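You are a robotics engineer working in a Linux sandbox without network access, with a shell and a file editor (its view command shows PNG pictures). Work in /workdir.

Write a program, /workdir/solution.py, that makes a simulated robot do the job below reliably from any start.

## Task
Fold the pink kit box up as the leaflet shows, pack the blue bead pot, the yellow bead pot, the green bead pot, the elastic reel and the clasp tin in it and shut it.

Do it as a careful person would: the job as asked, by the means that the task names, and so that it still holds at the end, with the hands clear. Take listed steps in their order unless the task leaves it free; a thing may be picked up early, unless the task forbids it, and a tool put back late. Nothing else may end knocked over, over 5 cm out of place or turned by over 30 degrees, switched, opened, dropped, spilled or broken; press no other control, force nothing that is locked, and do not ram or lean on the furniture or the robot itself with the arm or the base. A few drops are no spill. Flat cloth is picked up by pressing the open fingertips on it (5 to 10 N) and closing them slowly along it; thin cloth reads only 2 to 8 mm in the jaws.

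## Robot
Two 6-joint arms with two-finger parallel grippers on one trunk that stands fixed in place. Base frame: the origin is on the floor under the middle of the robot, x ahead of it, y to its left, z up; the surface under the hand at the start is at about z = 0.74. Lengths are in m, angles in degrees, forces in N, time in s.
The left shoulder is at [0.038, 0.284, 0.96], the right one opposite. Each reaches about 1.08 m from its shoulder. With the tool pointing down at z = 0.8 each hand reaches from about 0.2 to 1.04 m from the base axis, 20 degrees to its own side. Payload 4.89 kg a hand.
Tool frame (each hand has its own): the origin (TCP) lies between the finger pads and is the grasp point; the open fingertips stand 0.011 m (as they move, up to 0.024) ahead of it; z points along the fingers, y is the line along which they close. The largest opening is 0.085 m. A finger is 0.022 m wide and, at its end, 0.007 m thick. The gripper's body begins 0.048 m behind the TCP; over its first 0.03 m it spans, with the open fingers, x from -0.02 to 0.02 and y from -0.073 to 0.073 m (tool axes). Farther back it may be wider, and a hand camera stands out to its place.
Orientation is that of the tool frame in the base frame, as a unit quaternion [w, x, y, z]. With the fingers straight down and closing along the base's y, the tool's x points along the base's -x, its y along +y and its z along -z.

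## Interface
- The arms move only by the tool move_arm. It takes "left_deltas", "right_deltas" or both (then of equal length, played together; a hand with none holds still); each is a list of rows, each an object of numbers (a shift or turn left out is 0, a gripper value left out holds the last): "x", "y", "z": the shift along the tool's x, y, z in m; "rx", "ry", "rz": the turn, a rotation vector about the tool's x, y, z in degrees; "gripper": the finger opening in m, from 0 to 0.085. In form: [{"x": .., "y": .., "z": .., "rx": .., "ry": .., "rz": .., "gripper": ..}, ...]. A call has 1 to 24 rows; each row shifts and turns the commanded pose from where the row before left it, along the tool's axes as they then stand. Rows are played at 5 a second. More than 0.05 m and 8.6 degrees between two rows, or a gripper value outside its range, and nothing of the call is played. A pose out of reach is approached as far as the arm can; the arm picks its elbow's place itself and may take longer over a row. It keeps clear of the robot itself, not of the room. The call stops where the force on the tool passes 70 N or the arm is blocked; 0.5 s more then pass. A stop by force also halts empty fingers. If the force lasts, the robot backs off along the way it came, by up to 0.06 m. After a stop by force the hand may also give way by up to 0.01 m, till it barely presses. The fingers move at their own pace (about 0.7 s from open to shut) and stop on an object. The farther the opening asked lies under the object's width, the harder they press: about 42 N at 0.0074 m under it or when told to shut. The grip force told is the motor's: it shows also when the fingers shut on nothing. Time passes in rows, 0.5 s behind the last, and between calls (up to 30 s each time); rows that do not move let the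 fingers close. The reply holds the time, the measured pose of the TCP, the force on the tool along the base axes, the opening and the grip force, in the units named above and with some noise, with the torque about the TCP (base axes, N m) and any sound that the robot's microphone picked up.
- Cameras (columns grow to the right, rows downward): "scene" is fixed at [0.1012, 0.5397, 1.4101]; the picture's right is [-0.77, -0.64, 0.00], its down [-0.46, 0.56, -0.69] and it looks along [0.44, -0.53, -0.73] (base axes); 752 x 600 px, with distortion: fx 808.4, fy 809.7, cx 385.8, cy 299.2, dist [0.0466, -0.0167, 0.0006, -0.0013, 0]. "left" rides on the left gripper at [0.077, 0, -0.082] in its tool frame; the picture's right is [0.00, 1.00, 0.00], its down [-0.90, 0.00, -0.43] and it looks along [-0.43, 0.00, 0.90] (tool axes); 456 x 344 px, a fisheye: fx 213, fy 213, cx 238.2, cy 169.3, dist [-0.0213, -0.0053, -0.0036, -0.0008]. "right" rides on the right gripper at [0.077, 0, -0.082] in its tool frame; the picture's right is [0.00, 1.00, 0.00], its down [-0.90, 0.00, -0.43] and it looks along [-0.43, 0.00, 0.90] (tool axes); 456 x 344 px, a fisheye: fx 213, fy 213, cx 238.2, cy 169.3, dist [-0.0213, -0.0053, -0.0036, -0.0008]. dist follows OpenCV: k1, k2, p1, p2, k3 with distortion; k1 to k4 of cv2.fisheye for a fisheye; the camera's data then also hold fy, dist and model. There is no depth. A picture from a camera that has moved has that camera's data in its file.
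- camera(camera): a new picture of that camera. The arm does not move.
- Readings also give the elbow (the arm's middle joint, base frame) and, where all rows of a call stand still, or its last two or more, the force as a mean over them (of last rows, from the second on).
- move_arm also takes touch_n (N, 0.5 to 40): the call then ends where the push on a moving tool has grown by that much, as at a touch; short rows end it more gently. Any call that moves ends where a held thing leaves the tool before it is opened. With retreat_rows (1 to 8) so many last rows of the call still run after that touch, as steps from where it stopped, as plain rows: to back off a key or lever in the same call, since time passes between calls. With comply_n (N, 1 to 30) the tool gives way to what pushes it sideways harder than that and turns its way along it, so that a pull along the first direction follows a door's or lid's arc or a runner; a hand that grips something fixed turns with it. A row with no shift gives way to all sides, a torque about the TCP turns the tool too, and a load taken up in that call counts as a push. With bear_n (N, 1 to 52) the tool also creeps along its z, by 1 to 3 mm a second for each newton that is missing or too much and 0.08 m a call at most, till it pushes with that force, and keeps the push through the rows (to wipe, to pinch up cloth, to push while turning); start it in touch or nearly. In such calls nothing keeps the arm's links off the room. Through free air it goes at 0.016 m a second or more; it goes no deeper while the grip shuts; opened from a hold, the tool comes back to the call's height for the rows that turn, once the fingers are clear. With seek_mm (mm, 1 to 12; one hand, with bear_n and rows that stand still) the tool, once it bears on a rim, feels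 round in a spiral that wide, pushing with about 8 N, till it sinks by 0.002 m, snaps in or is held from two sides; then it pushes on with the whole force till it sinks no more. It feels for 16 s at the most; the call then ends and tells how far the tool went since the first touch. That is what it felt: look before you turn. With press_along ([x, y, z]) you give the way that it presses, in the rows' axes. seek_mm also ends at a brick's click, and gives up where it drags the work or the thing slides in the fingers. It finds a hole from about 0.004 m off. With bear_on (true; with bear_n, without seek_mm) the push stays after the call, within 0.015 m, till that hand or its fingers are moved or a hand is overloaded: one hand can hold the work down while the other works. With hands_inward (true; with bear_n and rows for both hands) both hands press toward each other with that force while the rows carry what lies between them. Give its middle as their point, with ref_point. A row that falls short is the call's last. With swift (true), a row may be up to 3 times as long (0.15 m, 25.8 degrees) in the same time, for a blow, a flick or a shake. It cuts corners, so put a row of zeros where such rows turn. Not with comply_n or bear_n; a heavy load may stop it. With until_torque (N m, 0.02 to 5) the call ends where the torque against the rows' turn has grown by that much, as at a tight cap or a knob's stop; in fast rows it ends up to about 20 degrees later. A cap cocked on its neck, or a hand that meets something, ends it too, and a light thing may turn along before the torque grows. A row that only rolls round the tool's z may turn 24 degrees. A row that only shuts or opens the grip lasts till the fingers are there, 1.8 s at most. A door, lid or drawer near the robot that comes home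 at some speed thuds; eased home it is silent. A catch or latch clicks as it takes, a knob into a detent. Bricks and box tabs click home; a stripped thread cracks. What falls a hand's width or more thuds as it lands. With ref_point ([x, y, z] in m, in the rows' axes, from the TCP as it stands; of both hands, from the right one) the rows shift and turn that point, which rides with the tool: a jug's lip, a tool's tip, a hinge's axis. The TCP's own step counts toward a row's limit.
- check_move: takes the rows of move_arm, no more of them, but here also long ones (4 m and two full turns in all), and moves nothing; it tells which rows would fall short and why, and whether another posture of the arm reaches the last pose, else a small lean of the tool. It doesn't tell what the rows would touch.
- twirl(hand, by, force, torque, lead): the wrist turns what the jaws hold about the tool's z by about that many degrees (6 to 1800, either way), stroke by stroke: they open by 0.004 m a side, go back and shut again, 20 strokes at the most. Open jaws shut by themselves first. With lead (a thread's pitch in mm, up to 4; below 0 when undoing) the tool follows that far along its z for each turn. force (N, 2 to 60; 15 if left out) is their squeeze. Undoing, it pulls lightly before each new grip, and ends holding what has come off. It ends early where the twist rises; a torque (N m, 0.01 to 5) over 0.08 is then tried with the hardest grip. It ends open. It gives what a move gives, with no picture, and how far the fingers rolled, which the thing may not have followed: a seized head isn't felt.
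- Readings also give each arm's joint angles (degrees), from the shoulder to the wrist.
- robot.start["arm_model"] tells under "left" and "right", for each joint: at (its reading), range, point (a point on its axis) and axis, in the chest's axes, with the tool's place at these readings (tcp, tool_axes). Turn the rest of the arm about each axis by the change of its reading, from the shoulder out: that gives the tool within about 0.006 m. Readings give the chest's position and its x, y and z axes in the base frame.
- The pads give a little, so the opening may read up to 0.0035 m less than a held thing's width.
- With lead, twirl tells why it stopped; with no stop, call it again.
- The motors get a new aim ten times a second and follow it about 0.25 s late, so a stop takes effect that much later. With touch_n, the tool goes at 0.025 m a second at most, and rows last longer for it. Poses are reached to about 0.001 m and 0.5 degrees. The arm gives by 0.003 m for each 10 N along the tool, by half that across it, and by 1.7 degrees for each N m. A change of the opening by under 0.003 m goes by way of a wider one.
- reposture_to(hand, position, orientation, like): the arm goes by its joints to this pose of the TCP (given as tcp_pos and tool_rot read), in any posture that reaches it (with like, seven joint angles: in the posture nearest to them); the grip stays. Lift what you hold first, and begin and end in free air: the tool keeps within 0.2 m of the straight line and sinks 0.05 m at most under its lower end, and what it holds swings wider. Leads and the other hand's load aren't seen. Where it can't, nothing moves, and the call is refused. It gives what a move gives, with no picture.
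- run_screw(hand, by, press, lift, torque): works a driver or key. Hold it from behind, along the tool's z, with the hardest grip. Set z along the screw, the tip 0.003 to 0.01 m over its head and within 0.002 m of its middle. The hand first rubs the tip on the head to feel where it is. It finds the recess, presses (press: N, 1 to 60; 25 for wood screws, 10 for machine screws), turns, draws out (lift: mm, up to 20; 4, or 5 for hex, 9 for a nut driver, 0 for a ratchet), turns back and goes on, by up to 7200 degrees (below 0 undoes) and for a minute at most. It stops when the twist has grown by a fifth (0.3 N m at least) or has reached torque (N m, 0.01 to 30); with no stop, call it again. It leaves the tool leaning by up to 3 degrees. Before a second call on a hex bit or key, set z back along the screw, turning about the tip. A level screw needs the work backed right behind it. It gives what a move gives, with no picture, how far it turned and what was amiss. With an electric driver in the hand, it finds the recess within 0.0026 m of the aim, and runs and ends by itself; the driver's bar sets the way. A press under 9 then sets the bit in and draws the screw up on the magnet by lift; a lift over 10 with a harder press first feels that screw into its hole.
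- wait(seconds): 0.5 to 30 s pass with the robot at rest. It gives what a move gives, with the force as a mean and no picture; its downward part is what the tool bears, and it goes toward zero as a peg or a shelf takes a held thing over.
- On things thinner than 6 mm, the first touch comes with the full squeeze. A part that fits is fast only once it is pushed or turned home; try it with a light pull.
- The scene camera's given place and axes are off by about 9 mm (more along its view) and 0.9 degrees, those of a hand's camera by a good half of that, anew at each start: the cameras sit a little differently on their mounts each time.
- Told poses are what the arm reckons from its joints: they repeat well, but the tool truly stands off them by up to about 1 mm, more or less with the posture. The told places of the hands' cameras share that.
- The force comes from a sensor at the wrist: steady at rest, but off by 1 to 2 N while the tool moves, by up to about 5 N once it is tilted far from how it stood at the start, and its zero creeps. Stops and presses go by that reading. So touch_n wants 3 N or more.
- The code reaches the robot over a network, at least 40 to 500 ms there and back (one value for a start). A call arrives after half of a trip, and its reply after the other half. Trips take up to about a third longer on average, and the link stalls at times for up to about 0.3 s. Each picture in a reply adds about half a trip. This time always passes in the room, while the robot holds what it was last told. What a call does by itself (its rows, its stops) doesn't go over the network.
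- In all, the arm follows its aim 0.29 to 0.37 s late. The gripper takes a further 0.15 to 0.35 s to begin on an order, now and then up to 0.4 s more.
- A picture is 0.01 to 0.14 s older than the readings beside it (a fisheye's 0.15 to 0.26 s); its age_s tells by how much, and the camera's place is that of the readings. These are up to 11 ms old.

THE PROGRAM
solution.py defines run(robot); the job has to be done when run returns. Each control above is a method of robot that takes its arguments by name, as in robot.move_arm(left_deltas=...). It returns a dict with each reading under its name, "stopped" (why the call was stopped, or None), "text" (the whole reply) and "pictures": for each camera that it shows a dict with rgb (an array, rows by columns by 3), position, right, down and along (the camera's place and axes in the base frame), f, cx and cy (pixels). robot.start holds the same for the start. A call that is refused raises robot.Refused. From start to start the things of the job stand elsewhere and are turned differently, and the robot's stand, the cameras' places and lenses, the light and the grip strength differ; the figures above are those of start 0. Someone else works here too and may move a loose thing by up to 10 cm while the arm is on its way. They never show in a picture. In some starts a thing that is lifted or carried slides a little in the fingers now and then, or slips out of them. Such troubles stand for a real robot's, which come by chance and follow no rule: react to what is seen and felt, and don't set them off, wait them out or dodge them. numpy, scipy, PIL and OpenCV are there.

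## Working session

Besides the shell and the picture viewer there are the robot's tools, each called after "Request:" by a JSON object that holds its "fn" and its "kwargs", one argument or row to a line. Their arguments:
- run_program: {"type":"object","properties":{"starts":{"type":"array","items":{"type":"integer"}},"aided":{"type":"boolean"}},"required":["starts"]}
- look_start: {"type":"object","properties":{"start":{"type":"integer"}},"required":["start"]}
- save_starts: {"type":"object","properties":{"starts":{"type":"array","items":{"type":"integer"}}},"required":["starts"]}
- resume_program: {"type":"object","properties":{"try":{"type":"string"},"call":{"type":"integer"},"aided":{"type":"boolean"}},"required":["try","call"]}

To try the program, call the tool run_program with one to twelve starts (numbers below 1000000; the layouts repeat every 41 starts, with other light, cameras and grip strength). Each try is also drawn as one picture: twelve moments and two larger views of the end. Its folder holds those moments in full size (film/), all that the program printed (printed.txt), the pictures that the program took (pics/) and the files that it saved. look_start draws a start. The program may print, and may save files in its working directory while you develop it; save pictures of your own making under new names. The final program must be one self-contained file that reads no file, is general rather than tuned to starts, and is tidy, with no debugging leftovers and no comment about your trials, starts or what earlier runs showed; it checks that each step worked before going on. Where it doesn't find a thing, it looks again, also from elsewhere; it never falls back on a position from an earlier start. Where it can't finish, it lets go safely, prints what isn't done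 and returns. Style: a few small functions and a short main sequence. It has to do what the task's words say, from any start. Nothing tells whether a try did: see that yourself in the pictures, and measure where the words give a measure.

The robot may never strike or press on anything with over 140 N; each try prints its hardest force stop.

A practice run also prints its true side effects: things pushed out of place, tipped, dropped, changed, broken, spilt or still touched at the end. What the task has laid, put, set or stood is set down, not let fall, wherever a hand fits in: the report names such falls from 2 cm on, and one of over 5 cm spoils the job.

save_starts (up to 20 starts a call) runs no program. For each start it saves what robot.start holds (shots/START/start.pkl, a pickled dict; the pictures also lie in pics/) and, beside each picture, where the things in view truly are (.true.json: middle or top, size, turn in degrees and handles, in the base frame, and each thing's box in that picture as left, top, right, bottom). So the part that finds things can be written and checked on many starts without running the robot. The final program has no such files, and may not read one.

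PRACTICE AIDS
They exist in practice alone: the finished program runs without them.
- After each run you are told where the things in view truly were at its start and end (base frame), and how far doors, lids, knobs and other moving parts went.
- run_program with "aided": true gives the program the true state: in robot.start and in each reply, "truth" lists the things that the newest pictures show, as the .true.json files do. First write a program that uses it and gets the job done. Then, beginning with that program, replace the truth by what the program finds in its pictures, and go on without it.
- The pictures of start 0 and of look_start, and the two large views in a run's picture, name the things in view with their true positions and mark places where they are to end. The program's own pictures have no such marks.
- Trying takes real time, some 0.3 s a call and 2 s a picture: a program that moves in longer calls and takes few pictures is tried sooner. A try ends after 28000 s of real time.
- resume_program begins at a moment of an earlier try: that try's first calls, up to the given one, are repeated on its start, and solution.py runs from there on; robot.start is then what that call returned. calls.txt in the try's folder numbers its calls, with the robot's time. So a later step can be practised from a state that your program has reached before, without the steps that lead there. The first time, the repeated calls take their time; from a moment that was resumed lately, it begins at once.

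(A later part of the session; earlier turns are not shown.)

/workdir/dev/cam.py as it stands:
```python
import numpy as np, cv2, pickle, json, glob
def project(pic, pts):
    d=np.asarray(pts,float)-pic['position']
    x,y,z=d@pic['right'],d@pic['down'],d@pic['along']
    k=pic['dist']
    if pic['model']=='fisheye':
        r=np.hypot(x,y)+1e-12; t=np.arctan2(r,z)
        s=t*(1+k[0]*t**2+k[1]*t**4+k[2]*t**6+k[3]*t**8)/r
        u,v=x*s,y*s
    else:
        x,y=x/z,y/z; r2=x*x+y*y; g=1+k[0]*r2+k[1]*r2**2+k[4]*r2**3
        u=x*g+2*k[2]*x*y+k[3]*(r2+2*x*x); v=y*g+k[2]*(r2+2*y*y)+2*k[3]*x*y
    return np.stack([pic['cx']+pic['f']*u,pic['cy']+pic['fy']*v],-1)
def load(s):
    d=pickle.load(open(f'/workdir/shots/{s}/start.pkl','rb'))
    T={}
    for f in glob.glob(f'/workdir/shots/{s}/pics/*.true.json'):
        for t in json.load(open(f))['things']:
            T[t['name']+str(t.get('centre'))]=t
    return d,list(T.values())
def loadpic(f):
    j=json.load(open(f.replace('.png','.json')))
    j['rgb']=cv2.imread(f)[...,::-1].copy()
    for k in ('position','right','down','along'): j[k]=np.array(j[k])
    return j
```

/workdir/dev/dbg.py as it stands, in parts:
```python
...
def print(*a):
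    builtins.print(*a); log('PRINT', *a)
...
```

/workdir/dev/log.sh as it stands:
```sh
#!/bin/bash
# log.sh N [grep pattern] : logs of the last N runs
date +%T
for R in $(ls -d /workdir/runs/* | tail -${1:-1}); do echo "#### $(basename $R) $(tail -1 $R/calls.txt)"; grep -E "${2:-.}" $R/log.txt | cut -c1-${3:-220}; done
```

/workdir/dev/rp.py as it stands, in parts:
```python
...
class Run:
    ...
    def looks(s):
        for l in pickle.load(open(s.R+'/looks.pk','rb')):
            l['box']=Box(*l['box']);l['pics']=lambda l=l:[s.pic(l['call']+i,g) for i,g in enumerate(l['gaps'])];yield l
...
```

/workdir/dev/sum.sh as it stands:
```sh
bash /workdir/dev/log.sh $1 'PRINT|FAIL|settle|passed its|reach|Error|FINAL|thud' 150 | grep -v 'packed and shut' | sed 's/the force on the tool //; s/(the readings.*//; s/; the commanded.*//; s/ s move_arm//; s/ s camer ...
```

Request:
{"fn": "run_program", "kwargs": {
  "starts": [1,2,3,5,8,10,15,16,21],
  "aided": true
}}

```text
start 1: the program ran to its end; ended at 339 s after 152 calls; force stops 5, the hardest at 70 N; side effects: none; picture: runs/052_start1/film.png
truly, at the start (base frame, m): pink kit box middle [0.341, 0.008, 0.741], turned -180.0 degrees; bead pot middle [0.466, 0.201, 0.748], turned -145.0 degrees; pink kit box inside top [0.341, 0.007, 0.743], turned -180.0 degrees; bead pot middle [0.553, 0.154, 0.748], turned -145.0 degrees; bead pot middle [0.556, -0.136, 0.748], turned 127.0 degrees; elastic reel middle [0.523, -0.021, 0.748], turned -111.0 degrees; clasp tin middle [0.534, -0.231, 0.748], turned -153.0 degrees; orange t-shirt middle [0.437, 0.424, 0.77], its own corners (two of the hem, then the upper outer ends) [[0.455, 0.416, 0.745], [0.421, 0.475, 0.745], [0.399, 0.511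, 0.749], [0.503, 0.351, 0.745]], the middle of its top edge [0.437, 0.539, 0.745], 24% lying open; pink kit box left lid wing middle [0.433, -0.203, 0.741], turned to 0.0 degrees (shut 90.0, open 0.0); leaflet middle [0.714, -0.027, 0.873], turned -87.0 degrees; grey basket middle [0.43, 0.44, 0.76], turned -90.0 degrees; pink kit box lid flap middle [0.342, -0.297, 0.741], turned to 0.0 degrees (shut 90.0, open 0.0); pink kit box left back ear middle [0.443, -0.098, 0.741], turned to 0.0 degrees (shut 90.0, open 0.0); pink kit box left front ear middle [0.443, 0.116, 0.741], turned to -0.0 degrees (shut 90.0, open 0.0); pink kit box lid middle [0.342, -0.2, 0.741], turned to 0.0 degrees (shut 90.0, open 0.0); pink kit box inner wall middle [0.341, 0.172, 0.741], turned to 0.0 degrees (shut 90.0, open 0.0)
truly, at the end (base frame, m): pink kit box middle [0.359, 0.022, 0.741], turned -179.0 degrees; bead pot middle [0.466, 0.201, 0.748], turned -145.0 degrees; pink kit box inside top [0.359, 0.02, 0.743], turned -179.0 degrees; bead pot middle [0.553, 0.154, 0.748], turned -145.0 degrees; bead pot middle [0.556, -0.136, 0.748], turned 127.0 degrees; elastic reel middle [0.523, -0.021, 0.748], turned -111.0 degrees; clasp tin middle [0.534, -0.231, 0.748], turned -153.0 degrees; orange t-shirt middle [0.437, 0.424, 0.77], its own corners (two of the hem, then the upper outer ends) [[0.455, 0.416, 0.745], [0.421, 0.475, 0.745], [0.399, 0.511, 0.749], [0.503, 0.351, 0.745]], the middle of its top edge [0.437, 0.539, 0.745], 24% lying open; grey basket middle [0.43, 0.44, 0.76], turned -90.0 degrees; pink kit box lid flap middle [0.364, -0.283, 0.742], turned to 0.0 degrees (shut 90.0, open 0.0); pink kit box lid middle [0.362, -0.187, 0.742], turned to -0.0 degrees (shut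 90.0, open 0.0); pink kit box left lid wing middle [0.454, -0.188, 0.742], turned to 0.0 degrees (shut 90.0, open 0.0); pink kit box inner wall middle [0.356, 0.185, 0.742], turned to -0.0 degrees (shut 90.0, open 0.0); pink kit box right lid wing middle [0.271, -0.191, 0.742], turned to 0.0 degrees (shut 90.0, open 0.0); pink kit box wall top middle [0.357, 0.157, 0.742], turned to 0.0 degrees (shut 90.0, open 0.0); pink kit box left front ear middle [0.406, 0.101, 0.768], turned to 88.5 degrees (shut 90.0, open 0.0)
truly, parts that move: pink kit box left lid wing turns from 90 (shut) to 0 (open) degrees: 0 at the start, 0 to 0 on the way, 0 at the end; pink kit box lid flap turns from 90 (shut) to 0 (open) degrees: 0 at the start, 0 to 0 on the way, 0 at the end; pink kit box left back ear turns from 90 (shut) to 0 (open) degrees: 0 at the start, -27.9 to 168 on the way, 87.7 at the end; pink kit box left front ear turns from 90 (shut) to 0 (open) degrees: -0 at the start, -27.9 to 169.8 on the way, 88.5 at the end; pink kit box lid turns from 90 (shut) to 0 (open) degrees: 0 at the start, 0 to 0 on the way, -0 at the end; pink kit box inner wall turns from 90 (shut) to 0 (open) degrees: 0 at the start, 0 to 0 on the way, -0 at the end; pink kit box wall top turns from 90 (shut) to 0 (open) degrees: -0 at the start, -0 to -0 on the way, 0 at the end; pink kit box front wall turns from 90 (shut) to 0 (open) degrees: -0 at the start, -0 to -0 on the way, 0 at the end
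front wall up: stopped in row 5 (left hand): the force on the tool passed its limit at 70 N (the readings are from after the stop); the commanded pose is now the measured one
front wall up: stopped in row 7 (left hand): the force on the tool passed its limit at 70 N (the readings are from after the stop); the commanded pose is now the measured one
front wall up: stopped in row 5 (left hand): the force on the tool passed its limit at 70 N (the readings are from after the stop); the commanded pose is now the measured one
front wall up: stopped in row 5 (left hand): the force on the tool passed its limit at 70 N (the readings are from after the stop); the commanded pose is now the measured one
front wall up: stopped in row 8 (left hand): the force on the tool passed its limit at 70 N (the readings are from after the stop); the commanded pose is now the measured one
Not done: front wall up, inner wall rolled over, right wing in, left wing in, flap in, back wall creased, back wall up, blue bead pot packed, yellow bead pot packed, green bead pot packed, elastic reel packed, clasp tin packed, lid shut

start 2: the program ran to its end; ended at 748 s after 354 calls; force stops 1, the hardest at 70 N; side effects: none; picture: runs/052_start2/film.png
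truly, at the start (base frame, m): pink kit box middle [0.345, 0.126, 0.741], turned 166.0 degrees; bead pot middle [0.549, 0.278, 0.748], turned 173.0 degrees; pink kit box inside top [0.345, 0.124, 0.743], turned 166.0 degrees; bead pot middle [0.533, 0.117, 0.748], turned -114.0 degrees; bead pot middle [0.537, 0.192, 0.748], turned 152.0 degrees; elastic reel middle [0.506, -0.02, 0.748], turned 63.0 degrees; clasp tin middle [0.533, -0.16, 0.748], turned 171.0 degrees; leaflet middle [0.727, 0.118, 0.873], turned -93.0 degrees; pink kit box left back ear middle [0.417, -0.002, 0.741], turned to 0.0 degrees (shut 90.0, open 0.0); pink kit box left lid wing middle [0.381, -0.102, 0.741], turned to 0.0 degrees (shut 90.0, open 0.0); orange t-shirt middle [0.437, 0.474, 0.77], its own corners (two of the hem, then the upper outer ends) [[0.455, 0.466, 0.745], [0.421, 0.525, 0.745], [0.399, 0.561, 0.749], [0.503, 0.401, 0.745]], the middle of its top edge [0.437, 0.589, 0.745], 24% lying open; pink kit box left side middle [0.444, 0.1, 0.741], turned to -0.0 degrees (shut 90.0, open 0.0); grey basket middle [0.43, 0.49, 0.76], turned -90.0 degrees; pink kit box left front ear middle [0.47, 0.205, 0.741], turned to -0.0 degrees (shut 90.0, open 0.0); pink kit box back wall middle [0.319, 0.022, 0.741], turned to -0.0 degrees (shut 90.0, open 0.0); pink kit box lid middle [0.293, -0.076, 0.741], turned to 0.0 degrees (shut 90.0, open 0.0)
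truly, at the end (base frame, m): pink kit box middle [0.375, 0.06, 0.741], turned -176.0 degrees; pink kit box inside top [0.375, 0.059, 0.743], turned -176.0 degrees; orange t-shirt middle [0.437, 0.474, 0.77], its own corners (two of the hem, then the upper outer ends) [[0.455, 0.466, 0.745], [0.421, 0.525, 0.745], [0.399, 0.561, 0.749], [0.503, 0.401, 0.745]], the middle of its top edge [0.437, 0.589, 0.745], 24% lying open; grey basket middle [0.43, 0.49, 0.76], turned -90.0 degrees; pink kit box wall top middle [0.37, 0.139, 0.792], turned to 84.8 degrees (shut 90.0, open 0.0); pink kit box front wall middle [0.369, 0.142, 0.767], turned to 89.4 degrees (shut 90.0, open 0.0); pink kit box lid flap middle [0.37, 0.13, 0.772], turned to 87.4 degrees (shut 90.0, open 0.0); pink kit box inner wall middle [0.37, 0.135, 0.767], turned to 94.4 degrees (shut 90.0, open 0.0)
truly, parts that move: pink kit box left back ear turns from 90 (shut) to 0 (open) degrees: 0 at the start, -30.4 to 168.1 on the way, 86.9 at the end; pink kit box left lid wing turns from 90 (shut) to 0 (open) degrees: 0 at the start, 0 to 148.8 on the way, 88.7 at the end; pink kit box left side turns from 90 (shut) to 0 (open) degrees: -0 at the start, -0 to 147.3 on the way, 89.7 at the end; pink kit box left front ear turns from 90 (shut) to 0 (open) degrees: -0 at the start, -30.5 to 167.2 on the way, 89.6 at the end; pink kit box back wall turns from 90 (shut) to 0 (open) degrees: -0 at the start, -0.1 to 89.8 on the way, 89.8 at the end; pink kit box lid turns from 90 (shut) to 0 (open) degrees: 0 at the start, -0.2 to 92.2 on the way, 92.2 at the end; pink kit box inner wall turns from 90 (shut) to 0 (open) degrees: 0 at the start, 0 to 99.8 on the way, 94.4 at the end; pink kit box wall top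 turns from 90 (shut) to 0 (open) degrees: -0 at the start, -0 to 96.9 on the way, 84.8 at the end
right side up: stopped in row 5 (left hand): the force on the tool passed its limit at 70 N (the readings are from after the stop); the commanded pose is now the measured one
The box is packed and shut.

start 3: the program ran to its end; ended at 766 s after 308 calls; force stops 0; side effects: none; picture: runs/052_start3/film.png
truly, at the start (base frame, m): pink kit box middle [0.574, 0.044, 0.741], turned 126.0 degrees; bead pot middle [0.833, 0.155, 0.748], turned -18.0 degrees; pink kit box inside top [0.572, 0.043, 0.743], turned 126.0 degrees; bead pot middle [0.817, 0.038, 0.748], turned -127.0 degrees; bead pot middle [0.743, -0.047, 0.748], turned -90.0 degrees; elastic reel middle [0.878, 0.07, 0.748], turned 51.0 degrees; clasp tin middle [0.608, -0.23, 0.748], turned -85.0 degrees; pink kit box left lid wing middle [0.455, -0.154, 0.741], turned to 0.0 degrees (shut 90.0, open 0.0); pink kit box left back ear middle [0.547, -0.101, 0.741], turned to 0.0 degrees (shut 90.0, open 0.0); pink kit box right front ear middle [0.602, 0.189, 0.741], turned to -0.0 degrees (shut 90.0, open 0.0); pink kit box inner wall middle [0.706, 0.139, 0.741], turned to -0.0 degrees (shut 90.0, open 0.0); pink kit box wall top middle [0.684, 0.122, 0.741], turned to -0.0 degrees (shut 90.0, open 0.0); pink kit box lid middle [0.405, -0.078, 0.741], turned to -0.0 degrees (shut 90.0, open 0.0); pink kit box front wall middle [0.66, 0.106, 0.741], turned to -0.0 degrees (shut 90.0, open 0.0); pink kit box left side middle [0.633, -0.039, 0.741], turned to -0.0 degrees (shut 90.0, open 0.0); pink kit box back wall middle [0.487, -0.019, 0.741], turned to -0.0 degrees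 (shut 90.0, open 0.0)
truly, at the end (base frame, m): pink kit box middle [0.688, 0.132, 0.741], turned 122.0 degrees; pink kit box right lid wing middle [0.646, 0.191, 0.772], turned to 89.1 degrees (shut 90.0, open 0.0); pink kit box right side middle [0.647, 0.197, 0.767], turned to 89.4 degrees (shut 90.0, open 0.0)
truly, parts that move: pink kit box left lid wing turns from 90 (shut) to 0 (open) degrees: 0 at the start, 0 to 151.1 on the way, 90.2 at the end; pink kit box left back ear turns from 90 (shut) to 0 (open) degrees: 0 at the start, -28.5 to 167.8 on the way, 89.4 at the end; pink kit box right front ear turns from 90 (shut) to 0 (open) degrees: -0 at the start, -27.9 to 169.2 on the way, 89.6 at the end; pink kit box inner wall turns from 90 (shut) to 0 (open) degrees: -0 at the start, -0 to 110.5 on the way, 97.5 at the end; pink kit box wall top turns from 90 (shut) to 0 (open) degrees: -0 at the start, -0 to 97.6 on the way, 81.6 at the end; pink kit box lid turns from 90 (shut) to 0 (open) degrees: -0 at the start, -0.3 to 92.8 on the way, 92.8 at the end; pink kit box front wall turns from 90 (shut) to 0 (open) degrees: -0 at the start, -0.1 to 90.5 on the way, 89.5 at the end; pink kit box left side turns from 90 (shut) to 0 (open) degrees: -0 at the start, -0 to 146.9 on the way, 89.4 at the end
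lid shut: stopped in row 12 (right hand): the force on the tool changed by as much as was asked; the commanded pose now lies on the row's line, as far along as the tool got
lid shut: the holding hand does not bear on the card
The box is packed and shut.

start 5: the program ran to its end; ended at 363 s after 170 calls; force stops 0; side effects: none; picture: runs/052_start5/film.png
truly, at the start (base frame, m): pink kit box middle [0.329, 0.001, 0.741], turned -178.0 degrees; bead pot middle [0.538, 0.217, 0.748], turned -121.0 degrees; pink kit box inside top [0.329, -0.001, 0.743], turned -178.0 degrees; bead pot middle [0.54, 0.302, 0.748], turned 74.0 degrees; bead pot middle [0.548, -0.155, 0.748], turned 107.0 degrees; elastic reel middle [0.553, 0.075, 0.748], turned -115.0 degrees; clasp tin middle [0.521, -0.085, 0.748], turned -1.0 degrees; pink kit box left lid wing middle [0.427, -0.208, 0.741], turned to 0.0 degrees (shut 90.0, open 0.0); pink kit box left back ear middle [0.433, -0.102, 0.741], turned to 0.0 degrees (shut 90.0, open 0.0); pink kit box lid middle [0.335, -0.207, 0.741], turned to -0.0 degrees (shut 90.0, open 0.0); pink kit box left front ear middle [0.427, 0.111, 0.741], turned to -0.0 degrees (shut 90.0, open 0.0); pink kit box lid flap middle [0.338, -0.304, 0.741], turned to -0.0 degrees (shut 90.0, open 0.0); leaflet middle [0.738, 0.024, 0.873], turned -85.0 degrees; orange t-shirt middle [0.437, 0.474, 0.77], its own corners (two of the hem, then the upper outer ends) [[0.455, 0.466, 0.745], [0.421, 0.525, 0.745], [0.399, 0.561, 0.749], [0.503, 0.401, 0.745]], the middle of its top edge [0.437, 0.589, 0.745], 24% lying open; pink kit box back wall middle [0.332, -0.106, 0.741], turned to -0.0 degrees (shut 90.0, open 0.0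); pink kit box left side middle [0.43, 0.004, 0.741], turned to -0.0 degrees (shut 90.0, open 0.0)
truly, at the end (base frame, m): pink kit box middle [0.356, 0.018, 0.742], turned -179.0 degrees; bead pot middle [0.538, 0.217, 0.748], turned -121.0 degrees; pink kit box inside top [0.356, 0.017, 0.743], turned -179.0 degrees; bead pot middle [0.54, 0.302, 0.748], turned 74.0 degrees; bead pot middle [0.548, -0.155, 0.748], turned 107.0 degrees; elastic reel middle [0.553, 0.075, 0.748], turned -115.0 degrees; clasp tin middle [0.521, -0.085, 0.748], turned -1.0 degrees; orange t-shirt middle [0.437, 0.474, 0.77], its own corners (two of the hem, then the upper outer ends) [[0.455, 0.466, 0.745], [0.421, 0.525, 0.745], [0.399, 0.561, 0.749], [0.503, 0.401, 0.745]], the middle of its top edge [0.437, 0.589, 0.745], 24% lying open; grey basket middle [0.43, 0.49, 0.76], turned -90.0 degrees; pink kit box lid flap middle [0.36, -0.287, 0.741], turned to -0.1 degrees (shut 90.0, open 0.0); pink kit box lid middle [0.359, -0.19, 0.741], turned to 0.1 degrees (shut 90.0, open 0.0); pink kit box left lid wing middle [0.45, -0.192, 0.742], turned to 0.2 degrees (shut 90.0, open 0.0); pink kit box wall top middle [0.354, 0.139, 0.778], turned to 28.9 degrees (shut 90.0, open 0.0); pink kit box inner wall middle [0.355, 0.12, 0.795], turned to 74.3 degrees (shut 90.0, open 0.0); pink kit box right lid wing middle [0.268, -0.194, 0.742], turned to 0.2 degrees (shut 90.0, open 0.0); pink kit box front wall middle [0.355, 0.119, 0.758], turned to 41.0 degrees (shut 90.0, open 0.0)
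truly, parts that move: pink kit box left lid wing turns from 90 (shut) to 0 (open) degrees: 0 at the start, 0 to 0.2 on the way, 0.2 at the end; pink kit box left back ear turns from 90 (shut) to 0 (open) degrees: 0 at the start, -29.9 to 164.9 on the way, 85 at the end; pink kit box lid turns from 90 (shut) to 0 (open) degrees: -0 at the start, -0 to 0.1 on the way, 0.1 at the end; pink kit box left front ear turns from 90 (shut) to 0 (open) degrees: -0 at the start, -29.9 to 167 on the way, 85 at the end; pink kit box lid flap turns from 90 (shut) to 0 (open) degrees: -0 at the start, -0.1 to -0 on the way, -0.1 at the end; pink kit box back wall turns from 90 (shut) to 0 (open) degrees: -0 at the start, -0.1 to 0.6 on the way, -0.1 at the end; pink kit box left side turns from 90 (shut) to 0 (open) degrees: -0 at the start, -0 to 147.2 on the way, 88.4 at the end; pink kit box inner wall turns from 90 (shut) to 0 (open) degrees: -0 at the start, -0 to 125.7 on the way, 74.3 at the end
right wing in: stopped in row 4 (left hand): the force on the tool changed by as much as was asked; the commanded pose now lies on the row's line, as far along as the tool got
right wing in: stopped in row 4 (right hand): the force on the tool changed by as much as was asked; the commanded pose now lies on the row's line, as far along as the tool got
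right wing in: stopped in row 4 (right hand): the force on the tool changed by as much as was asked; the commanded pose now lies on the row's line, as far along as the tool got
right wing in: stopped in row 3 (left hand): the force on the tool changed by as much as was asked; the commanded pose now lies on the row's line, as far along as the tool got
right wing in: stopped in row 4 (left hand): the force on the tool changed by as much as was asked; the commanded pose now lies on the row's line, as far along as the tool got
Not done: right wing in, left wing in, flap in, back wall creased, back wall up, blue bead pot packed, yellow bead pot packed, green bead pot packed, elastic reel packed, clasp tin packed, lid shut

start 8: the program ran to its end; ended at 746 s after 309 calls; force stops 0; side effects: none; picture: runs/052_start8/film.png
truly, at the start (base frame, m): pink kit box middle [0.589, 0.068, 0.741], turned 139.0 degrees; bead pot middle [0.835, 0.071, 0.748], turned 153.0 degrees; pink kit box inside top [0.588, 0.066, 0.743], turned 139.0 degrees; bead pot middle [0.748, 0.001, 0.748], turned 10.0 degrees; bead pot middle [0.723, -0.072, 0.748], turned 142.0 degrees; elastic reel middle [0.689, -0.161, 0.748], turned -120.0 degrees; clasp tin middle [0.626, -0.206, 0.748], turned -27.0 degrees; pink kit box inner wall middle [0.695, 0.192, 0.741], turned to 0.0 degrees (shut 90.0, open 0.0); pink kit box wall top middle [0.677, 0.17, 0.741], turned to -0.0 degrees (shut 90.0, open 0.0); pink kit box front wall middle [0.659, 0.149, 0.741], turned to -0.0 degrees (shut 90.0, open 0.0); pink kit box right front ear middle [0.582, 0.215, 0.741], turned to -0.0 degrees (shut 90.0, open 0.0); pink kit box left front ear middle [0.736, 0.083,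 0.741], turned to -0.0 degrees (shut 90.0, open 0.0); pink kit box right side middle [0.512, 0.134, 0.741], turned to -0.0 degrees (shut 90.0, open 0.0); pink kit box left side middle [0.666, 0.002, 0.741], turned to -0.0 degrees (shut 90.0, open 0.0); leaflet middle [0.843, -0.259, 0.873], turned -142.0 degrees; pink kit box left lid wing middle [0.521, -0.152, 0.741], turned to 0.0 degrees (shut 90.0, open 0.0)
truly, at the end (base frame, m): pink kit box right side middle [0.561, 0.142, 0.767], turned to 89.7 degrees (shut 90.0, open 0.0); pink kit box right lid wing middle [0.563, 0.136, 0.772], turned to 91.1 degrees (shut 90.0, open 0.0)
truly, parts that move: pink kit box inner wall turns from 90 (shut) to 0 (open) degrees: 0 at the start, 0 to 100.1 on the way, 95.9 at the end; pink kit box wall top turns from 90 (shut) to 0 (open) degrees: -0 at the start, -0 to 97.7 on the way, 83.3 at the end; pink kit box front wall turns from 90 (shut) to 0 (open) degrees: -0 at the start, -0.1 to 90.5 on the way, 89.5 at the end; pink kit box right front ear turns from 90 (shut) to 0 (open) degrees: -0 at the start, -29.6 to 167.4 on the way, 89.6 at the end; pink kit box left front ear turns from 90 (shut) to 0 (open) degrees: -0 at the start, -27.9 to 169.5 on the way, 89.6 at the end; pink kit box right side turns from 90 (shut) to 0 (open) degrees: -0 at the start, -0 to 147.1 on the way, 89.7 at the end; pink kit box left side turns from 90 (shut) to 0 (open) degrees: -0 at the start, -0 to 146.8 on the way, 89.7 at the end; pink kit box left lid wing turns from 90 (shut) to 0 (open) degrees: 0 at the start, 0 to 153.1 on the way, 91.5 at the end
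back wall up: the box does not look as it should
elastic reel packed: the fingers missed the elastic reel
The box is packed and shut.

start 10: the program ran to its end; ended at 792 s after 336 calls; force stops 0; side effects: none; picture: runs/052_start10/film.png
truly, at the start (base frame, m): pink kit box middle [0.663, 0.104, 0.741], turned 123.0 degrees; bead pot middle [0.88, 0.057, 0.748], turned 4.0 degrees; pink kit box inside top [0.662, 0.103, 0.743], turned 123.0 degrees; bead pot middle [0.82, -0.005, 0.748], turned -123.0 degrees; bead pot middle [0.758, -0.056, 0.748], turned -155.0 degrees; elastic reel middle [0.68, -0.093, 0.748], turned -152.0 degrees; clasp tin middle [0.614, -0.156, 0.748], turned 179.0 degrees; pink kit box right front ear middle [0.698, 0.248, 0.741], turned to -0.0 degrees (shut 90.0, open 0.0); leaflet middle [0.855, -0.231, 0.873], turned -127.0 degrees; pink kit box right side middle [0.608, 0.189, 0.741], turned to -0.0 degrees (shut 90.0, open 0.0); pink kit box left lid wing middle [0.537, -0.089, 0.741], turned to 0.0 degrees (shut 90.0, open 0.0); pink kit box wall top middle [0.776, 0.178, 0.741], turned to -0.0 degrees (shut 90.0, open 0.0); pink kit box front wall middle [0.753, 0.162, 0.741], turned to -0.0 degrees (shut 90.0, open 0.0); pink kit box inner wall middle [0.8, 0.193, 0.741], turned to 0.0 degrees (shut 90.0, open 0.0); pink kit box left back ear middle [0.63, -0.039, 0.741], turned to 0.0 degrees (shut 90.0, open 0.0); pink kit box right back ear middle [0.519, 0.13, 0.741], turned to 0.0 degrees (shut 90.0, open 0.0)
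truly, at the end (base frame, m): pink kit box middle [0.678, 0.162, 0.741], turned 125.0 degrees; pink kit box right lid wing middle [0.634, 0.218, 0.772], turned to 90.5 degrees (shut 90.0, open 0.0); pink kit box right side middle [0.634, 0.225, 0.767], turned to 89.4 degrees (shut 90.0, open 0.0)
truly, parts that move: pink kit box right front ear turns from 90 (shut) to 0 (open) degrees: -0 at the start, -33.2 to 170.8 on the way, 89.6 at the end; pink kit box right side turns from 90 (shut) to 0 (open) degrees: -0 at the start, -0 to 147.9 on the way, 89.4 at the end; pink kit box left lid wing turns from 90 (shut) to 0 (open) degrees: 0 at the start, 0 to 151.3 on the way, 90.4 at the end; pink kit box wall top turns from 90 (shut) to 0 (open) degrees: -0 at the start, -0 to 96.8 on the way, 83 at the end; pink kit box front wall turns from 90 (shut) to 0 (open) degrees: -0 at the start, -0.1 to 90.5 on the way, 89.5 at the end; pink kit box inner wall turns from 90 (shut) to 0 (open) degrees: 0 at the start, 0 to 110.1 on the way, 96.1 at the end; pink kit box left back ear turns from 90 (shut) to 0 (open) degrees: 0 at the start, -27.9 to 166.7 on the way, 89.4 at the end; pink kit box right back ear turns from 90 (shut) to 0 (open) degrees: 0 at the start, -33.2 to 171.6 on the way, 89.4 at the end
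lid shut: the flap has caught on the front wall
The box is packed and shut.

start 15: the program ran to its end; ended at 787 s after 349 calls; force stops 0; side effects: none; picture: runs/052_start15/film.png
truly, at the start (base frame, m): pink kit box middle [0.41, 0.131, 0.741], turned -170.0 degrees; bead pot middle [0.579, 0.194, 0.748], turned -147.0 degrees; pink kit box inside top [0.41, 0.129, 0.743], turned -170.0 degrees; bead pot middle [0.619, 0.126, 0.748], turned -122.0 degrees; bead pot middle [0.611, 0.057, 0.748], turned -142.0 degrees; elastic reel middle [0.62, -0.052, 0.748], turned 122.0 degrees; clasp tin middle [0.563, -0.2, 0.748], turned 106.0 degrees; pink kit box lid flap middle [0.463, -0.169, 0.741], turned to 0.0 degrees (shut 90.0, open 0.0); pink kit box left lid wing middle [0.536, -0.061, 0.741], turned to 0.0 degrees (shut 90.0, open 0.0); pink kit box lid middle [0.446, -0.074, 0.741], turned to 0.0 degrees (shut 90.0, open 0.0); pink kit box right lid wing middle [0.356, -0.093, 0.741], turned to 0.0 degrees (shut 90.0, open 0.0); pink kit box left back ear middle [0.528, 0.044, 0.741], turned to 0.0 degrees (shut 90.0, open 0.0); pink kit box back wall middle [0.428, 0.026, 0.741], turned to -0.0 degrees (shut 90.0, open 0.0); orange t-shirt middle [0.487, 0.474, 0.77], its own corners (two of the hem, then the upper outer ends) [[0.505, 0.466, 0.745], [0.471, 0.525, 0.745], [0.449, 0.561, 0.749], [0.553, 0.401, 0.745]], the middle of its top edge [0.487, 0.589, 0.745], 24% lying open; leaflet middle [0.784, 0.066, 0.873], turned -89.0 degrees; pink kit box right back ear middle [0.328, 0.009, 0.741], turned to 0.0 degrees (shut 90.0, open 0.0)
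truly, at the end (base frame, m): pink kit box middle [0.351, 0.142, 0.741], turned 180.0 degrees; pink kit box inside top [0.351, 0.14, 0.743], turned 180.0 degrees; orange t-shirt middle [0.487, 0.474, 0.77], its own corners (two of the hem, then the upper outer ends) [[0.505, 0.466, 0.745], [0.471, 0.525, 0.745], [0.449, 0.561, 0.749], [0.553, 0.401, 0.745]], the middle of its top edge [0.487, 0.589, 0.745], 24% lying open; grey basket middle [0.48, 0.49, 0.76], turned -90.0 degrees; pink kit box wall top middle [0.352, 0.221, 0.792], turned to 83.4 degrees (shut 90.0, open 0.0); pink kit box front wall middle [0.352, 0.224, 0.767], turned to 89.5 degrees (shut 90.0, open 0.0); pink kit box lid flap middle [0.352, 0.212, 0.772], turned to 87.4 degrees (shut 90.0, open 0.0); pink kit box inner wall middle [0.352, 0.217, 0.768], turned to 95.7 degrees (shut 90.0, open 0.0); pink kit box lid middle [0.351, 0.135, 0.792], turned to 92.2 degrees (shut 90.0, open 0.0); pink kit box left lid wing middle [0.423, 0.138, 0.773], turned to 90.1 degrees (shut 90.0, open 0.0); pink kit box left side middle [0.428, 0.142, 0.767], turned to 89.6 degrees (shut 90.0, open 0.0); pink kit box right lid wing middle [0.279, 0.138, 0.773], turned to 87.9 degrees (shut 90.0, open 0.0); pink kit box right side middle [0.275, 0.142, 0.767], turned to 89.6 degrees (shut 90.0, open 0.0)
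truly, parts that move: pink kit box lid flap turns from 90 (shut) to 0 (open) degrees: 0 at the start, 0 to 143.9 on the way, 87.4 at the end; pink kit box left lid wing turns from 90 (shut) to 0 (open) degrees: 0 at the start, 0 to 150.8 on the way, 90.1 at the end; pink kit box lid turns from 90 (shut) to 0 (open) degrees: 0 at the start, -1.1 to 92.2 on the way, 92.2 at the end; pink kit box right lid wing turns from 90 (shut) to 0 (open) degrees: 0 at the start, 0 to 147.3 on the way, 87.9 at the end; pink kit box left back ear turns from 90 (shut) to 0 (open) degrees: 0 at the start, -28.7 to 165.3 on the way, 89.4 at the end; pink kit box back wall turns from 90 (shut) to 0 (open) degrees: -0 at the start, -0.2 to 43.2 on the way, 43.2 at the end; pink kit box right back ear turns from 90 (shut) to 0 (open) degrees: 0 at the start, -27 to 170.8 on the way, 88.9 at the end; pink kit box left front ear turns from 90 (shut) to 0 (open) degrees: -0 at the start, -28.8 to 166.9 on the way, 89.6 at the end
front wall up: the front wall rests at -9 degrees
lid shut: stopped in row 12 (right hand): the force on the tool changed by as much as was asked; the commanded pose now lies on the row's line, as far along as the tool got
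The box is packed and shut.

start 16: the program ran to its end; ended at 785 s after 293 calls; force stops 0; side effects: none; picture: runs/052_start16/film.png
truly, at the start (base frame, m): pink kit box middle [0.64, 0.157, 0.741], turned 127.0 degrees; bead pot middle [0.894, 0.134, 0.748], turned -109.0 degrees; pink kit box inside top [0.639, 0.156, 0.743], turned 127.0 degrees; bead pot middle [1.0, 0.037, 0.748], turned 76.0 degrees; bead pot middle [0.801, -0.043, 0.748], turned -161.0 degrees; elastic reel middle [0.671, -0.046, 0.748], turned -16.0 degrees; clasp tin middle [0.608, -0.169, 0.748], turned -132.0 degrees; pink kit box right side middle [0.578, 0.238, 0.741], turned to -0.0 degrees (shut 90.0, open 0.0); pink kit box right front ear middle [0.664, 0.303, 0.741], turned to -0.0 degrees (shut 90.0, open 0.0); pink kit box front wall middle [0.725, 0.222, 0.741], turned to -0.0 degrees (shut 90.0, open 0.0); pink kit box wall top middle [0.747, 0.24, 0.741], turned to -0.0 degrees (shut 90.0, open 0.0); pink kit box right back ear middle [0.494, 0.173, 0.741], turned to 0.0 degrees (shut 90.0, open 0.0); pink kit box inner wall middle [0.769, 0.257, 0.741], turned to 0.0 degrees (shut 90.0, open 0.0); pink kit box back wall middle [0.555, 0.092, 0.741], turned to -0.0 degrees (shut 90.0, open 0.0); pink kit box left side middle [0.702, 0.077, 0.741], turned to -0.0 degrees (shut 90.0, open 0.0); pink kit box left lid wing middle [0.528, -0.044, 0.741], turned to 0.0 degrees (shut 90.0, open 0.0)
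truly, at the end (base frame, m): pink kit box middle [0.626, 0.158, 0.741], turned 127.0 degrees; pink kit box right lid wing middle [0.58, 0.212, 0.773], turned to 91.7 degrees (shut 90.0, open 0.0); pink kit box right side middle [0.579, 0.219, 0.767], turned to 89.4 degrees (shut 90.0, open 0.0); pink kit box right front ear middle [0.66, 0.243, 0.767], turned to 89.6 degrees (shut 90.0, open 0.0); pink kit box lid middle [0.62, 0.153, 0.792], turned to 92.2 degrees (shut 90.0, open 0.0)
truly, parts that move: pink kit box right side turns from 90 (shut) to 0 (open) degrees: -0 at the start, -0 to 147.3 on the way, 89.4 at the end; pink kit box right front ear turns from 90 (shut) to 0 (open) degrees: -0 at the start, -30.5 to 170.3 on the way, 89.6 at the end; pink kit box front wall turns from 90 (shut) to 0 (open) degrees: -0 at the start, -0.1 to 90.5 on the way, 89.5 at the end; pink kit box wall top turns from 90 (shut) to 0 (open) degrees: -0 at the start, -0 to 94.2 on the way, 83.1 at the end; pink kit box right back ear turns from 90 (shut) to 0 (open) degrees: 0 at the start, -30.5 to 169.2 on the way, 89.4 at the end; pink kit box inner wall turns from 90 (shut) to 0 (open) degrees: 0 at the start, 0 to 110.5 on the way, 96 at the end; pink kit box back wall turns from 90 (shut) to 0 (open) degrees: -0 at the start, -0.2 to 89.6 on the way, 89.6 at the end; pink kit box left side turns from 90 (shut) to 0 (open) degrees: -0 at the start, -0 to 146.6 on the way, 89.4 at the end
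The box is packed and shut.

start 21: the program ran to its end; ended at 757 s after 356 calls; force stops 4, the hardest at 70 N; side effects: none; picture: runs/052_start21/film.png
truly, at the start (base frame, m): pink kit box middle [0.419, 0.199, 0.741], turned 156.0 degrees; bead pot middle [0.591, 0.299, 0.748], turned -67.0 degrees; pink kit box inside top [0.419, 0.198, 0.743], turned 156.0 degrees; bead pot middle [0.603, 0.146, 0.748], turned 123.0 degrees; bead pot middle [0.688, -0.118, 0.748], turned -16.0 degrees; elastic reel middle [0.595, 0.061, 0.748], turned -142.0 degrees; clasp tin middle [0.499, -0.111, 0.748], turned -156.0 degrees; orange t-shirt middle [0.487, 0.524, 0.77], its own corners (two of the hem, then the upper outer ends) [[0.505, 0.516, 0.745], [0.471, 0.575, 0.745], [0.449, 0.611, 0.749], [0.553, 0.451, 0.745]], the middle of its top edge [0.487, 0.639, 0.745], 24% lying open; pink kit box left lid wing middle [0.415, -0.031, 0.741], turned to 0.0 degrees (shut 90.0, open 0.0); pink kit box inner wall middle [0.487, 0.348, 0.741], turned to 0.0 degrees (shut 90.0, open 0.0); grey basket middle [0.48, 0.54, 0.76], turned -90.0 degrees; pink kit box wall top middle [0.475, 0.322, 0.741], turned to -0.0 degrees (shut 90.0, open 0.0); pink kit box left front ear middle [0.556, 0.255, 0.741], turned to -0.0 degrees (shut 90.0, open 0.0); pink kit box left back ear middle [0.468, 0.061, 0.741], turned to 0.0 degrees (shut 90.0, open 0.0); leaflet middle [0.764, 0.186, 0.873], turned -95.0 degrees; pink kit box front wall middle [0.464, 0.296, 0.741], turned to -0.0 degrees (shut 90.0, open 0.0)
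truly, at the end (base frame, m): pink kit box middle [0.442, 0.236, 0.741], turned 163.0 degrees; pink kit box wall top middle [0.465, 0.311, 0.792], turned to 84.9 degrees (shut 90.0, open 0.0); pink kit box lid flap middle [0.463, 0.303, 0.773], turned to 87.7 degrees (shut 90.0, open 0.0); pink kit box front wall middle [0.466, 0.314, 0.767], turned to 89.4 degrees (shut 90.0, open 0.0); pink kit box inner wall middle [0.464, 0.307, 0.767], turned to 94.2 degrees (shut 90.0, open 0.0); orange t-shirt middle [0.487, 0.524, 0.77], its own corners (two of the hem, then the upper outer ends) [[0.505, 0.516, 0.745], [0.471, 0.575, 0.745], [0.449, 0.611, 0.749], [0.553, 0.451, 0.745]], the middle of its top edge [0.487, 0.639, 0.745], 24% lying open; pink kit box lid middle [0.44, 0.229, 0.792], turned to 91.9 degrees (shut 90.0, open 0.0); pink kit box right lid wing middle [0.373, 0.253, 0.773], turned to 90.8 degrees (shut 90.0, open 0.0); pink kit box right side middle [0.369, 0.258, 0.767], turned to 89.7 degrees (shut 90.0, open 0.0); grey basket middle [0.48, 0.54, 0.76], turned -90.0 degrees; pink kit box left lid wing middle [0.51, 0.211, 0.773], turned to 90.3 degrees (shut 90.0, open 0.0); pink kit box left side middle [0.516, 0.214, 0.767], turned to 89.7 degrees (shut 90.0, open 0.0); pink kit box back wall middle [0.419, 0.156, 0.767], turned to 87.4 degrees (shut 90.0, open 0.0)
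truly, parts that move: pink kit box left lid wing turns from 90 (shut) to 0 (open) degrees: 0 at the start, 0 to 151.1 on the way, 90.3 at the end; pink kit box inner wall turns from 90 (shut) to 0 (open) degrees: 0 at the start, 0 to 100.2 on the way, 94.2 at the end; pink kit box wall top turns from 90 (shut) to 0 (open) degrees: -0 at the start, -0 to 97.3 on the way, 84.9 at the end; pink kit box left front ear turns from 90 (shut) to 0 (open) degrees: -0 at the start, -31.7 to 167.5 on the way, 89.6 at the end; pink kit box left back ear turns from 90 (shut) to 0 (open) degrees: 0 at the start, -31.7 to 166.8 on the way, 86.6 at the end; pink kit box front wall turns from 90 (shut) to 0 (open) degrees: -0 at the start, -0.2 to 90.5 on the way, 89.4 at the end; pink kit box right front ear turns from 90 (shut) to 0 (open) degrees: -0 at the start, -33 to 170.3 on the way, 89.6 at the end; pink kit box lid turns from 90 (shut) to 0 (open) degrees: 0 at the start, -0.2 to 91.9 on the way, 91.9 at the end
right side up: stopped in row 6 (left hand): the force on the tool passed its limit at 70 N (the readings are from after the stop); the commanded pose is now the measured one
right side up: stopped in row 6 (left hand): the force on the tool passed its limit at 70 N (the readings are from after the stop); the commanded pose is now the measured one
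flap in: stopped in row 7 (right hand): the force on the tool passed its limit at 70 N (the readings are from after the stop); the commanded pose is now the measured one
flap in: stopped in row 6 (right hand): the force on the tool passed its limit at 70 N (the readings are from after the stop); the commanded pose is now the measured one
back wall up: the box does not look as it should
lid shut: the flap has caught on the front wall
The box is packed and shut.
```

```bash
cd /workdir; bash dev/sum.sh 9
```

```text
18:38:54
#### 052_start1 152 338.5
  [107] ['lift_front'] stopped in row 5 (left hand): passed its limit at 70 N 
PRINT front wall up: stopped in row 5 (left hand): passed its limit at 70 N 
  [118] ['lift_front'] stopped in row 7 (left hand): passed its limit at 70 N 
PRINT front wall up: stopped in row 7 (left hand): passed its limit at 70 N 
  [128] ['lift_front'] stopped in row 5 (left hand): passed its limit at 70 N 
PRINT front wall up: stopped in row 5 (left hand): passed its limit at 70 N 
  [139] ['lift_front'] stopped in row 5 (left hand): passed its limit at 70 N 
PRINT front wall up: stopped in row 5 (left hand): passed its limit at 70 N 
  [149] ['lift_front'] stopped in row 8 (left hand): passed its limit at 70 N 
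PRINT front wall up: stopped in row 8 (left hand): passed its limit at 70 N 
FINAL fw0 wt0 iw-0 bw0 lid-0 flap0 rs88 rw0 rfe88 rbe89 ls88 lw0 lfe88 lbe88
FINAL 144 b-111,-177,8 b-195,161,8 b-197,-129,8 c-172,256,8 e-164,46,8
PRINT Not done: front wall up, inner wall rolled over, right wing in, left wing in, flap in, back wall creased, back wall up, blue bead pot packed, ye
#### 052_start10 336 792.2
  191 settle 3.1 -> [ 0.  -2.3  0.6] [-0.3  2.8 -1.2]
PRINT lid shut: the flap has caught on the front wall
  303 lookFAIL err[ 0.6 95.5  0.6] bw=45/46 lid=15/33
FINAL fw90 wt83 iw96 bw46 lid92 flap87 rs89 rw90 rfe90 rbe89 ls89 lw90 lfe90 lbe89
FINAL 333 b-1,3,11 b-42,3,11 b44,6,11 c1,47,11 e0,-43,11
#### 052_start15 349 786.8
PRINT front wall up: the front wall rests at -9 degrees
  210 settle 3.7 -> [-2.5  1.3  2.4] [-1.3 -0.4  0.3]
PRINT lid shut: stopped in row 12 (right hand): changed by as much as was asked
  315 lookFAIL err[-4.5 74.5 13.7] bw=45/? lid=15/18
FINAL fw90 wt83 iw96 bw43 lid92 flap87 rs90 rw88 rfe90 rbe89 ls90 lw90 lfe90 lbe89
FINAL 346 b-42,6,11 b1,4,11 b46,5,11 c1,48,11 e-1,-43,11
#### 052_start16 293 784.3
FINAL fw90 wt83 iw96 bw90 lid92 flap87 rs89 rw92 rfe90 rbe89 ls89 lw90 lfe90 lbe88
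FINAL 290 b-45,7,11 b2,7,11 b45,7,11 c-0,51,11 e1,-40,11
#### 052_start2 354 747.7
  [29] ['fold_up', 'pry_up'] stopped in row 5 (left hand): passed its limit at 70 N 
PRINT right side up: stopped in row 5 (left hand): passed its limit at 70 N 
FINAL fw89 wt85 iw94 bw90 lid92 flap87 rs90 rw88 rfe90 rbe89 ls90 lw89 lfe90 lbe87
FINAL 351 b-42,5,11 b0,4,11 b45,5,11 c-1,47,11 e0,-42,11
#### 052_start21 356 756.9
  [29] ['fold_up', 'pry_up'] stopped in row 6 (left hand): passed its limit at 70 N 
PRINT right side up: stopped in row 6 (left hand): passed its limit at 70 N 
  [39] ['fold_up', 'pry_up'] stopped in row 6 (left hand): passed its limit at 70 N 
PRINT right side up: stopped in row 6 (left hand): passed its limit at 70 N 
  [191] ['fold_up', 'pry_up'] stopped in row 7 (right hand): passed its limit at 70 N 
PRINT flap in: stopped in row 7 (right hand): passed its limit at 70 N 
  [201] ['fold_up', 'pry_up'] stopped in row 6 (right hand): passed its limit at 70 N 
PRINT flap in: stopped in row 6 (right hand): passed its limit at 70 N 
  236 lookFAIL err[1.1 3.1 0. ] bw=22/?
PRINT back wall up: the box does not look as it should
PRINT lid shut: the flap has caught on the front wall
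FINAL fw89 wt85 iw94 bw87 lid92 flap88 rs90 rw91 rfe90 rbe89 ls90 lw90 lfe90 lbe87
FINAL 353 b-1,5,11 b-41,5,11 b46,6,11 c-0,48,11 e2,-41,11
#### 052_start3 308 765.4
PRINT lid shut: stopped in row 12 (right hand): changed by as much as was asked
PRINT lid shut: the holding hand does not bear on the card
FINAL fw90 wt82 iw98 bw35 lid93 flap87 rs89 rw89 rfe90 rbe89 ls89 lw90 lfe90 lbe89
FINAL 305 b-40,4,11 b3,3,11 b46,3,11 c2,46,11 e2,-45,11
#### 052_start5 170 363.0
PRINT right wing in: stopped in row 4 (left hand): changed by as much as was asked
PRINT right wing in: stopped in row 4 (right hand): changed by as much as was asked
PRINT right wing in: stopped in row 4 (right hand): changed by as much as was asked
PRINT right wing in: stopped in row 3 (left hand): changed by as much as was asked
PRINT right wing in: stopped in row 4 (left hand): changed by as much as was asked
FINAL fw41 wt29 iw74 bw-0 lid0 flap-0 rs88 rw0 rfe85 rbe88 ls88 lw0 lfe85 lbe85
FINAL 165 b-185,-196,8 b-189,-281,8 b-189,176,8 c-163,106,8 e-198,-54,8
PRINT Not done: right wing in, left wing in, flap in, back wall creased, back wall up, blue bead pot packed, yellow bead pot packed, green bead pot pa
#### 052_start8 309 745.5
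  196 lookFAIL err[-0.8  1.8  0.6] bw=22/?
PRINT back wall up: the box does not look as it should
PRINT elastic reel packed: the fingers missed the elastic reel
FINAL fw90 wt83 iw96 bw36 lid93 flap87 rs90 rw91 rfe90 rbe91 ls90 lw92 lfe90 lbe88
FINAL 306 b-44,5,11 b1,6,11 b45,6,11 c0,44,11 e-1,-45,11
```

```bash
cd /workdir
sed -n '/== front wall up/,/== right wing/p' runs/052_start5/log.txt | cut -c1-170; grep roll_front runs/052_start5/moves.txt | cut -d' ' -f1,4- | cut -c1-100; sed -n '/== front wall up/,/== inner/p' runs/052_start15/log.txt | grep look | cut -c1-170; cd dev; python3 - <<'EOF'
from rp import *
for R in sorted(glob.glob('/workdir/runs/05[12]*')):
    r=Run(R.split('/')[-1]);L=list(r.looks());out=R.split('start')[1]
    for g,ns in (('inner wall rolled over',('front wall','wall top','inner wall','left front ear','right front ear','left side','right side')),('back wall up',('back wall','lid'))):
        if g not in r.states: continue
        c=r.states[g]['call'];T={}
        for l in L:
            if c-2<=l['call']<=c+5: T.update(l['truth'])
        out+=' | '+' '.join('%.0f'%T[n]['now'] if n in T else '?' for n in ns)
        if g[0]=='b' and 'lid' in T: out+=' bw~%.0f'%np.degrees(np.arcsin((T['lid']['centre'][2]-.7413)/.1265))
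    print(out)
EOF
```

```text
== front wall up  call 103 t 222 real 298
  104 choose left spin 0 at [ 0.  -8.2] | other tip [-0.   4.5  0.3] lean [-0.  0.] yaw 90 | cost 3.7 (0.1s)
  107 look err[0.8 0.6 0.3] lfe=88/?
  116 look err[1.1 1.  0.4] fw=31/? iw=22/18
== inner wall rolled over  call 116 t 252 real 427
  116 choose left spin 0 at [0. 0.] | other tip [0.9 4.  0.6] lean [-17.  10.] yaw -30 | cost 7.3 (0.3s)
  120 look err[ 0.4 -0.3  0.2] fw=35/33
== right wing in  call 131 t 286 real 545
121 l5 F[0.6 0.  0. ] g0.0456 r5 F[ 1.2 -0.6  0.1] g0.0000
122 l5 F[0.1 0.6 0.2] g0.0456 r5 F[ 0.8 -0.4  0.2] g0.0000
123 l0 F[0.1 0.7 0.4] g0.0456 r8 F[-7.1 -7.4 43.5] g0.0000
124 l8 F[ 0.6  1.8 -0.3] g0.0452 r0 F[-6.5 -6.4 43.4] g0.0000
125 l10 F[-0.1  0.7  3.4] g0.0467 r0 F[-5.4 -5.1 43.5] g0.0000
126 l11 F[ 0.8 -1.2  2.6] g0.0460 r0 F[-5.4 -5.5 43.2] g0.0000
127 l21 F[ -0.8 -11.6  -3.3] g0.0475 r0 F[-2.4 13.2 39.6] g0.0000
128 l5 F[ 0.2 -0.5  0.2] g0.0456 r0 F[-2.5 12.1 40.1] g0.0000
129 l1 F[ 0.5 11.8  0. ] g0.0106 r0 F[-1.3  4.3 40.6] g0.0000
130 l6 F[ 0.6 11.1  0.4] g0.0091 r0 F[-1.   2.  40.8] g0.0000
131 l1 F[-0.2 -0.5  1.2] g0.0452 r0 F[-1.   2.3 40.4] g0.0000
  104 look err[-0.3 -1.   0.7] lfe=88/87
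  110 look err[ 0.2 27.5  0.1] moved[ 60.5 114.5   2.3]
  113 look err[ 2.5 19.2 -1.1] moved[ 2.3 -8.3 -1.2]
  122 look err[-0.3  0.5 -0.2] moved[ -2.4 -18.7   1. ] fw=-9/? iw=15/0
  125 look err[ 0.1 -0.8  0.1] fw=-3/? wt=-4/-0 iw=9/0 rfe=110/87 lfe=108/86
  129 look err[-0.5 -1.5 -0.1]
  138 look err[ 0.1 -2.5 -0.6] fw=36/? iw=18/16
0 | 34 1 18 88 88 88 88 | ? 2 bw~11
20 | 34 1 17 88 89 90 88 | ? -1 bw~10
24 | 35 1 16 88 89 88 88 | ? 2 bw~11
28 | 34 1 16 88 88 88 88 | ? 1 bw~11
37 | 34 1 16 87 87 89 88 | ? -1 bw~9
4 | 35 1 15 92 90 89 89 | ? 3 bw~11
1
10 | 35 1 18 87 89 88 89 | ? 3 bw~11
15 | ? 1 16 87 88 87 87 | ? ?
16 | 36 1 18 88 90 88 88 | ? ?
2 | 33 1 17 88 88 88 89 | ? 1 bw~10
21 | 34 1 17 87 88 88 89 | ? ?
3 | 35 1 16 88 88 88 88 | ? ?
5 | 33 1 18 86 89 88 88
8 | 34 1 16 88 88 88 88 | ? ?
```

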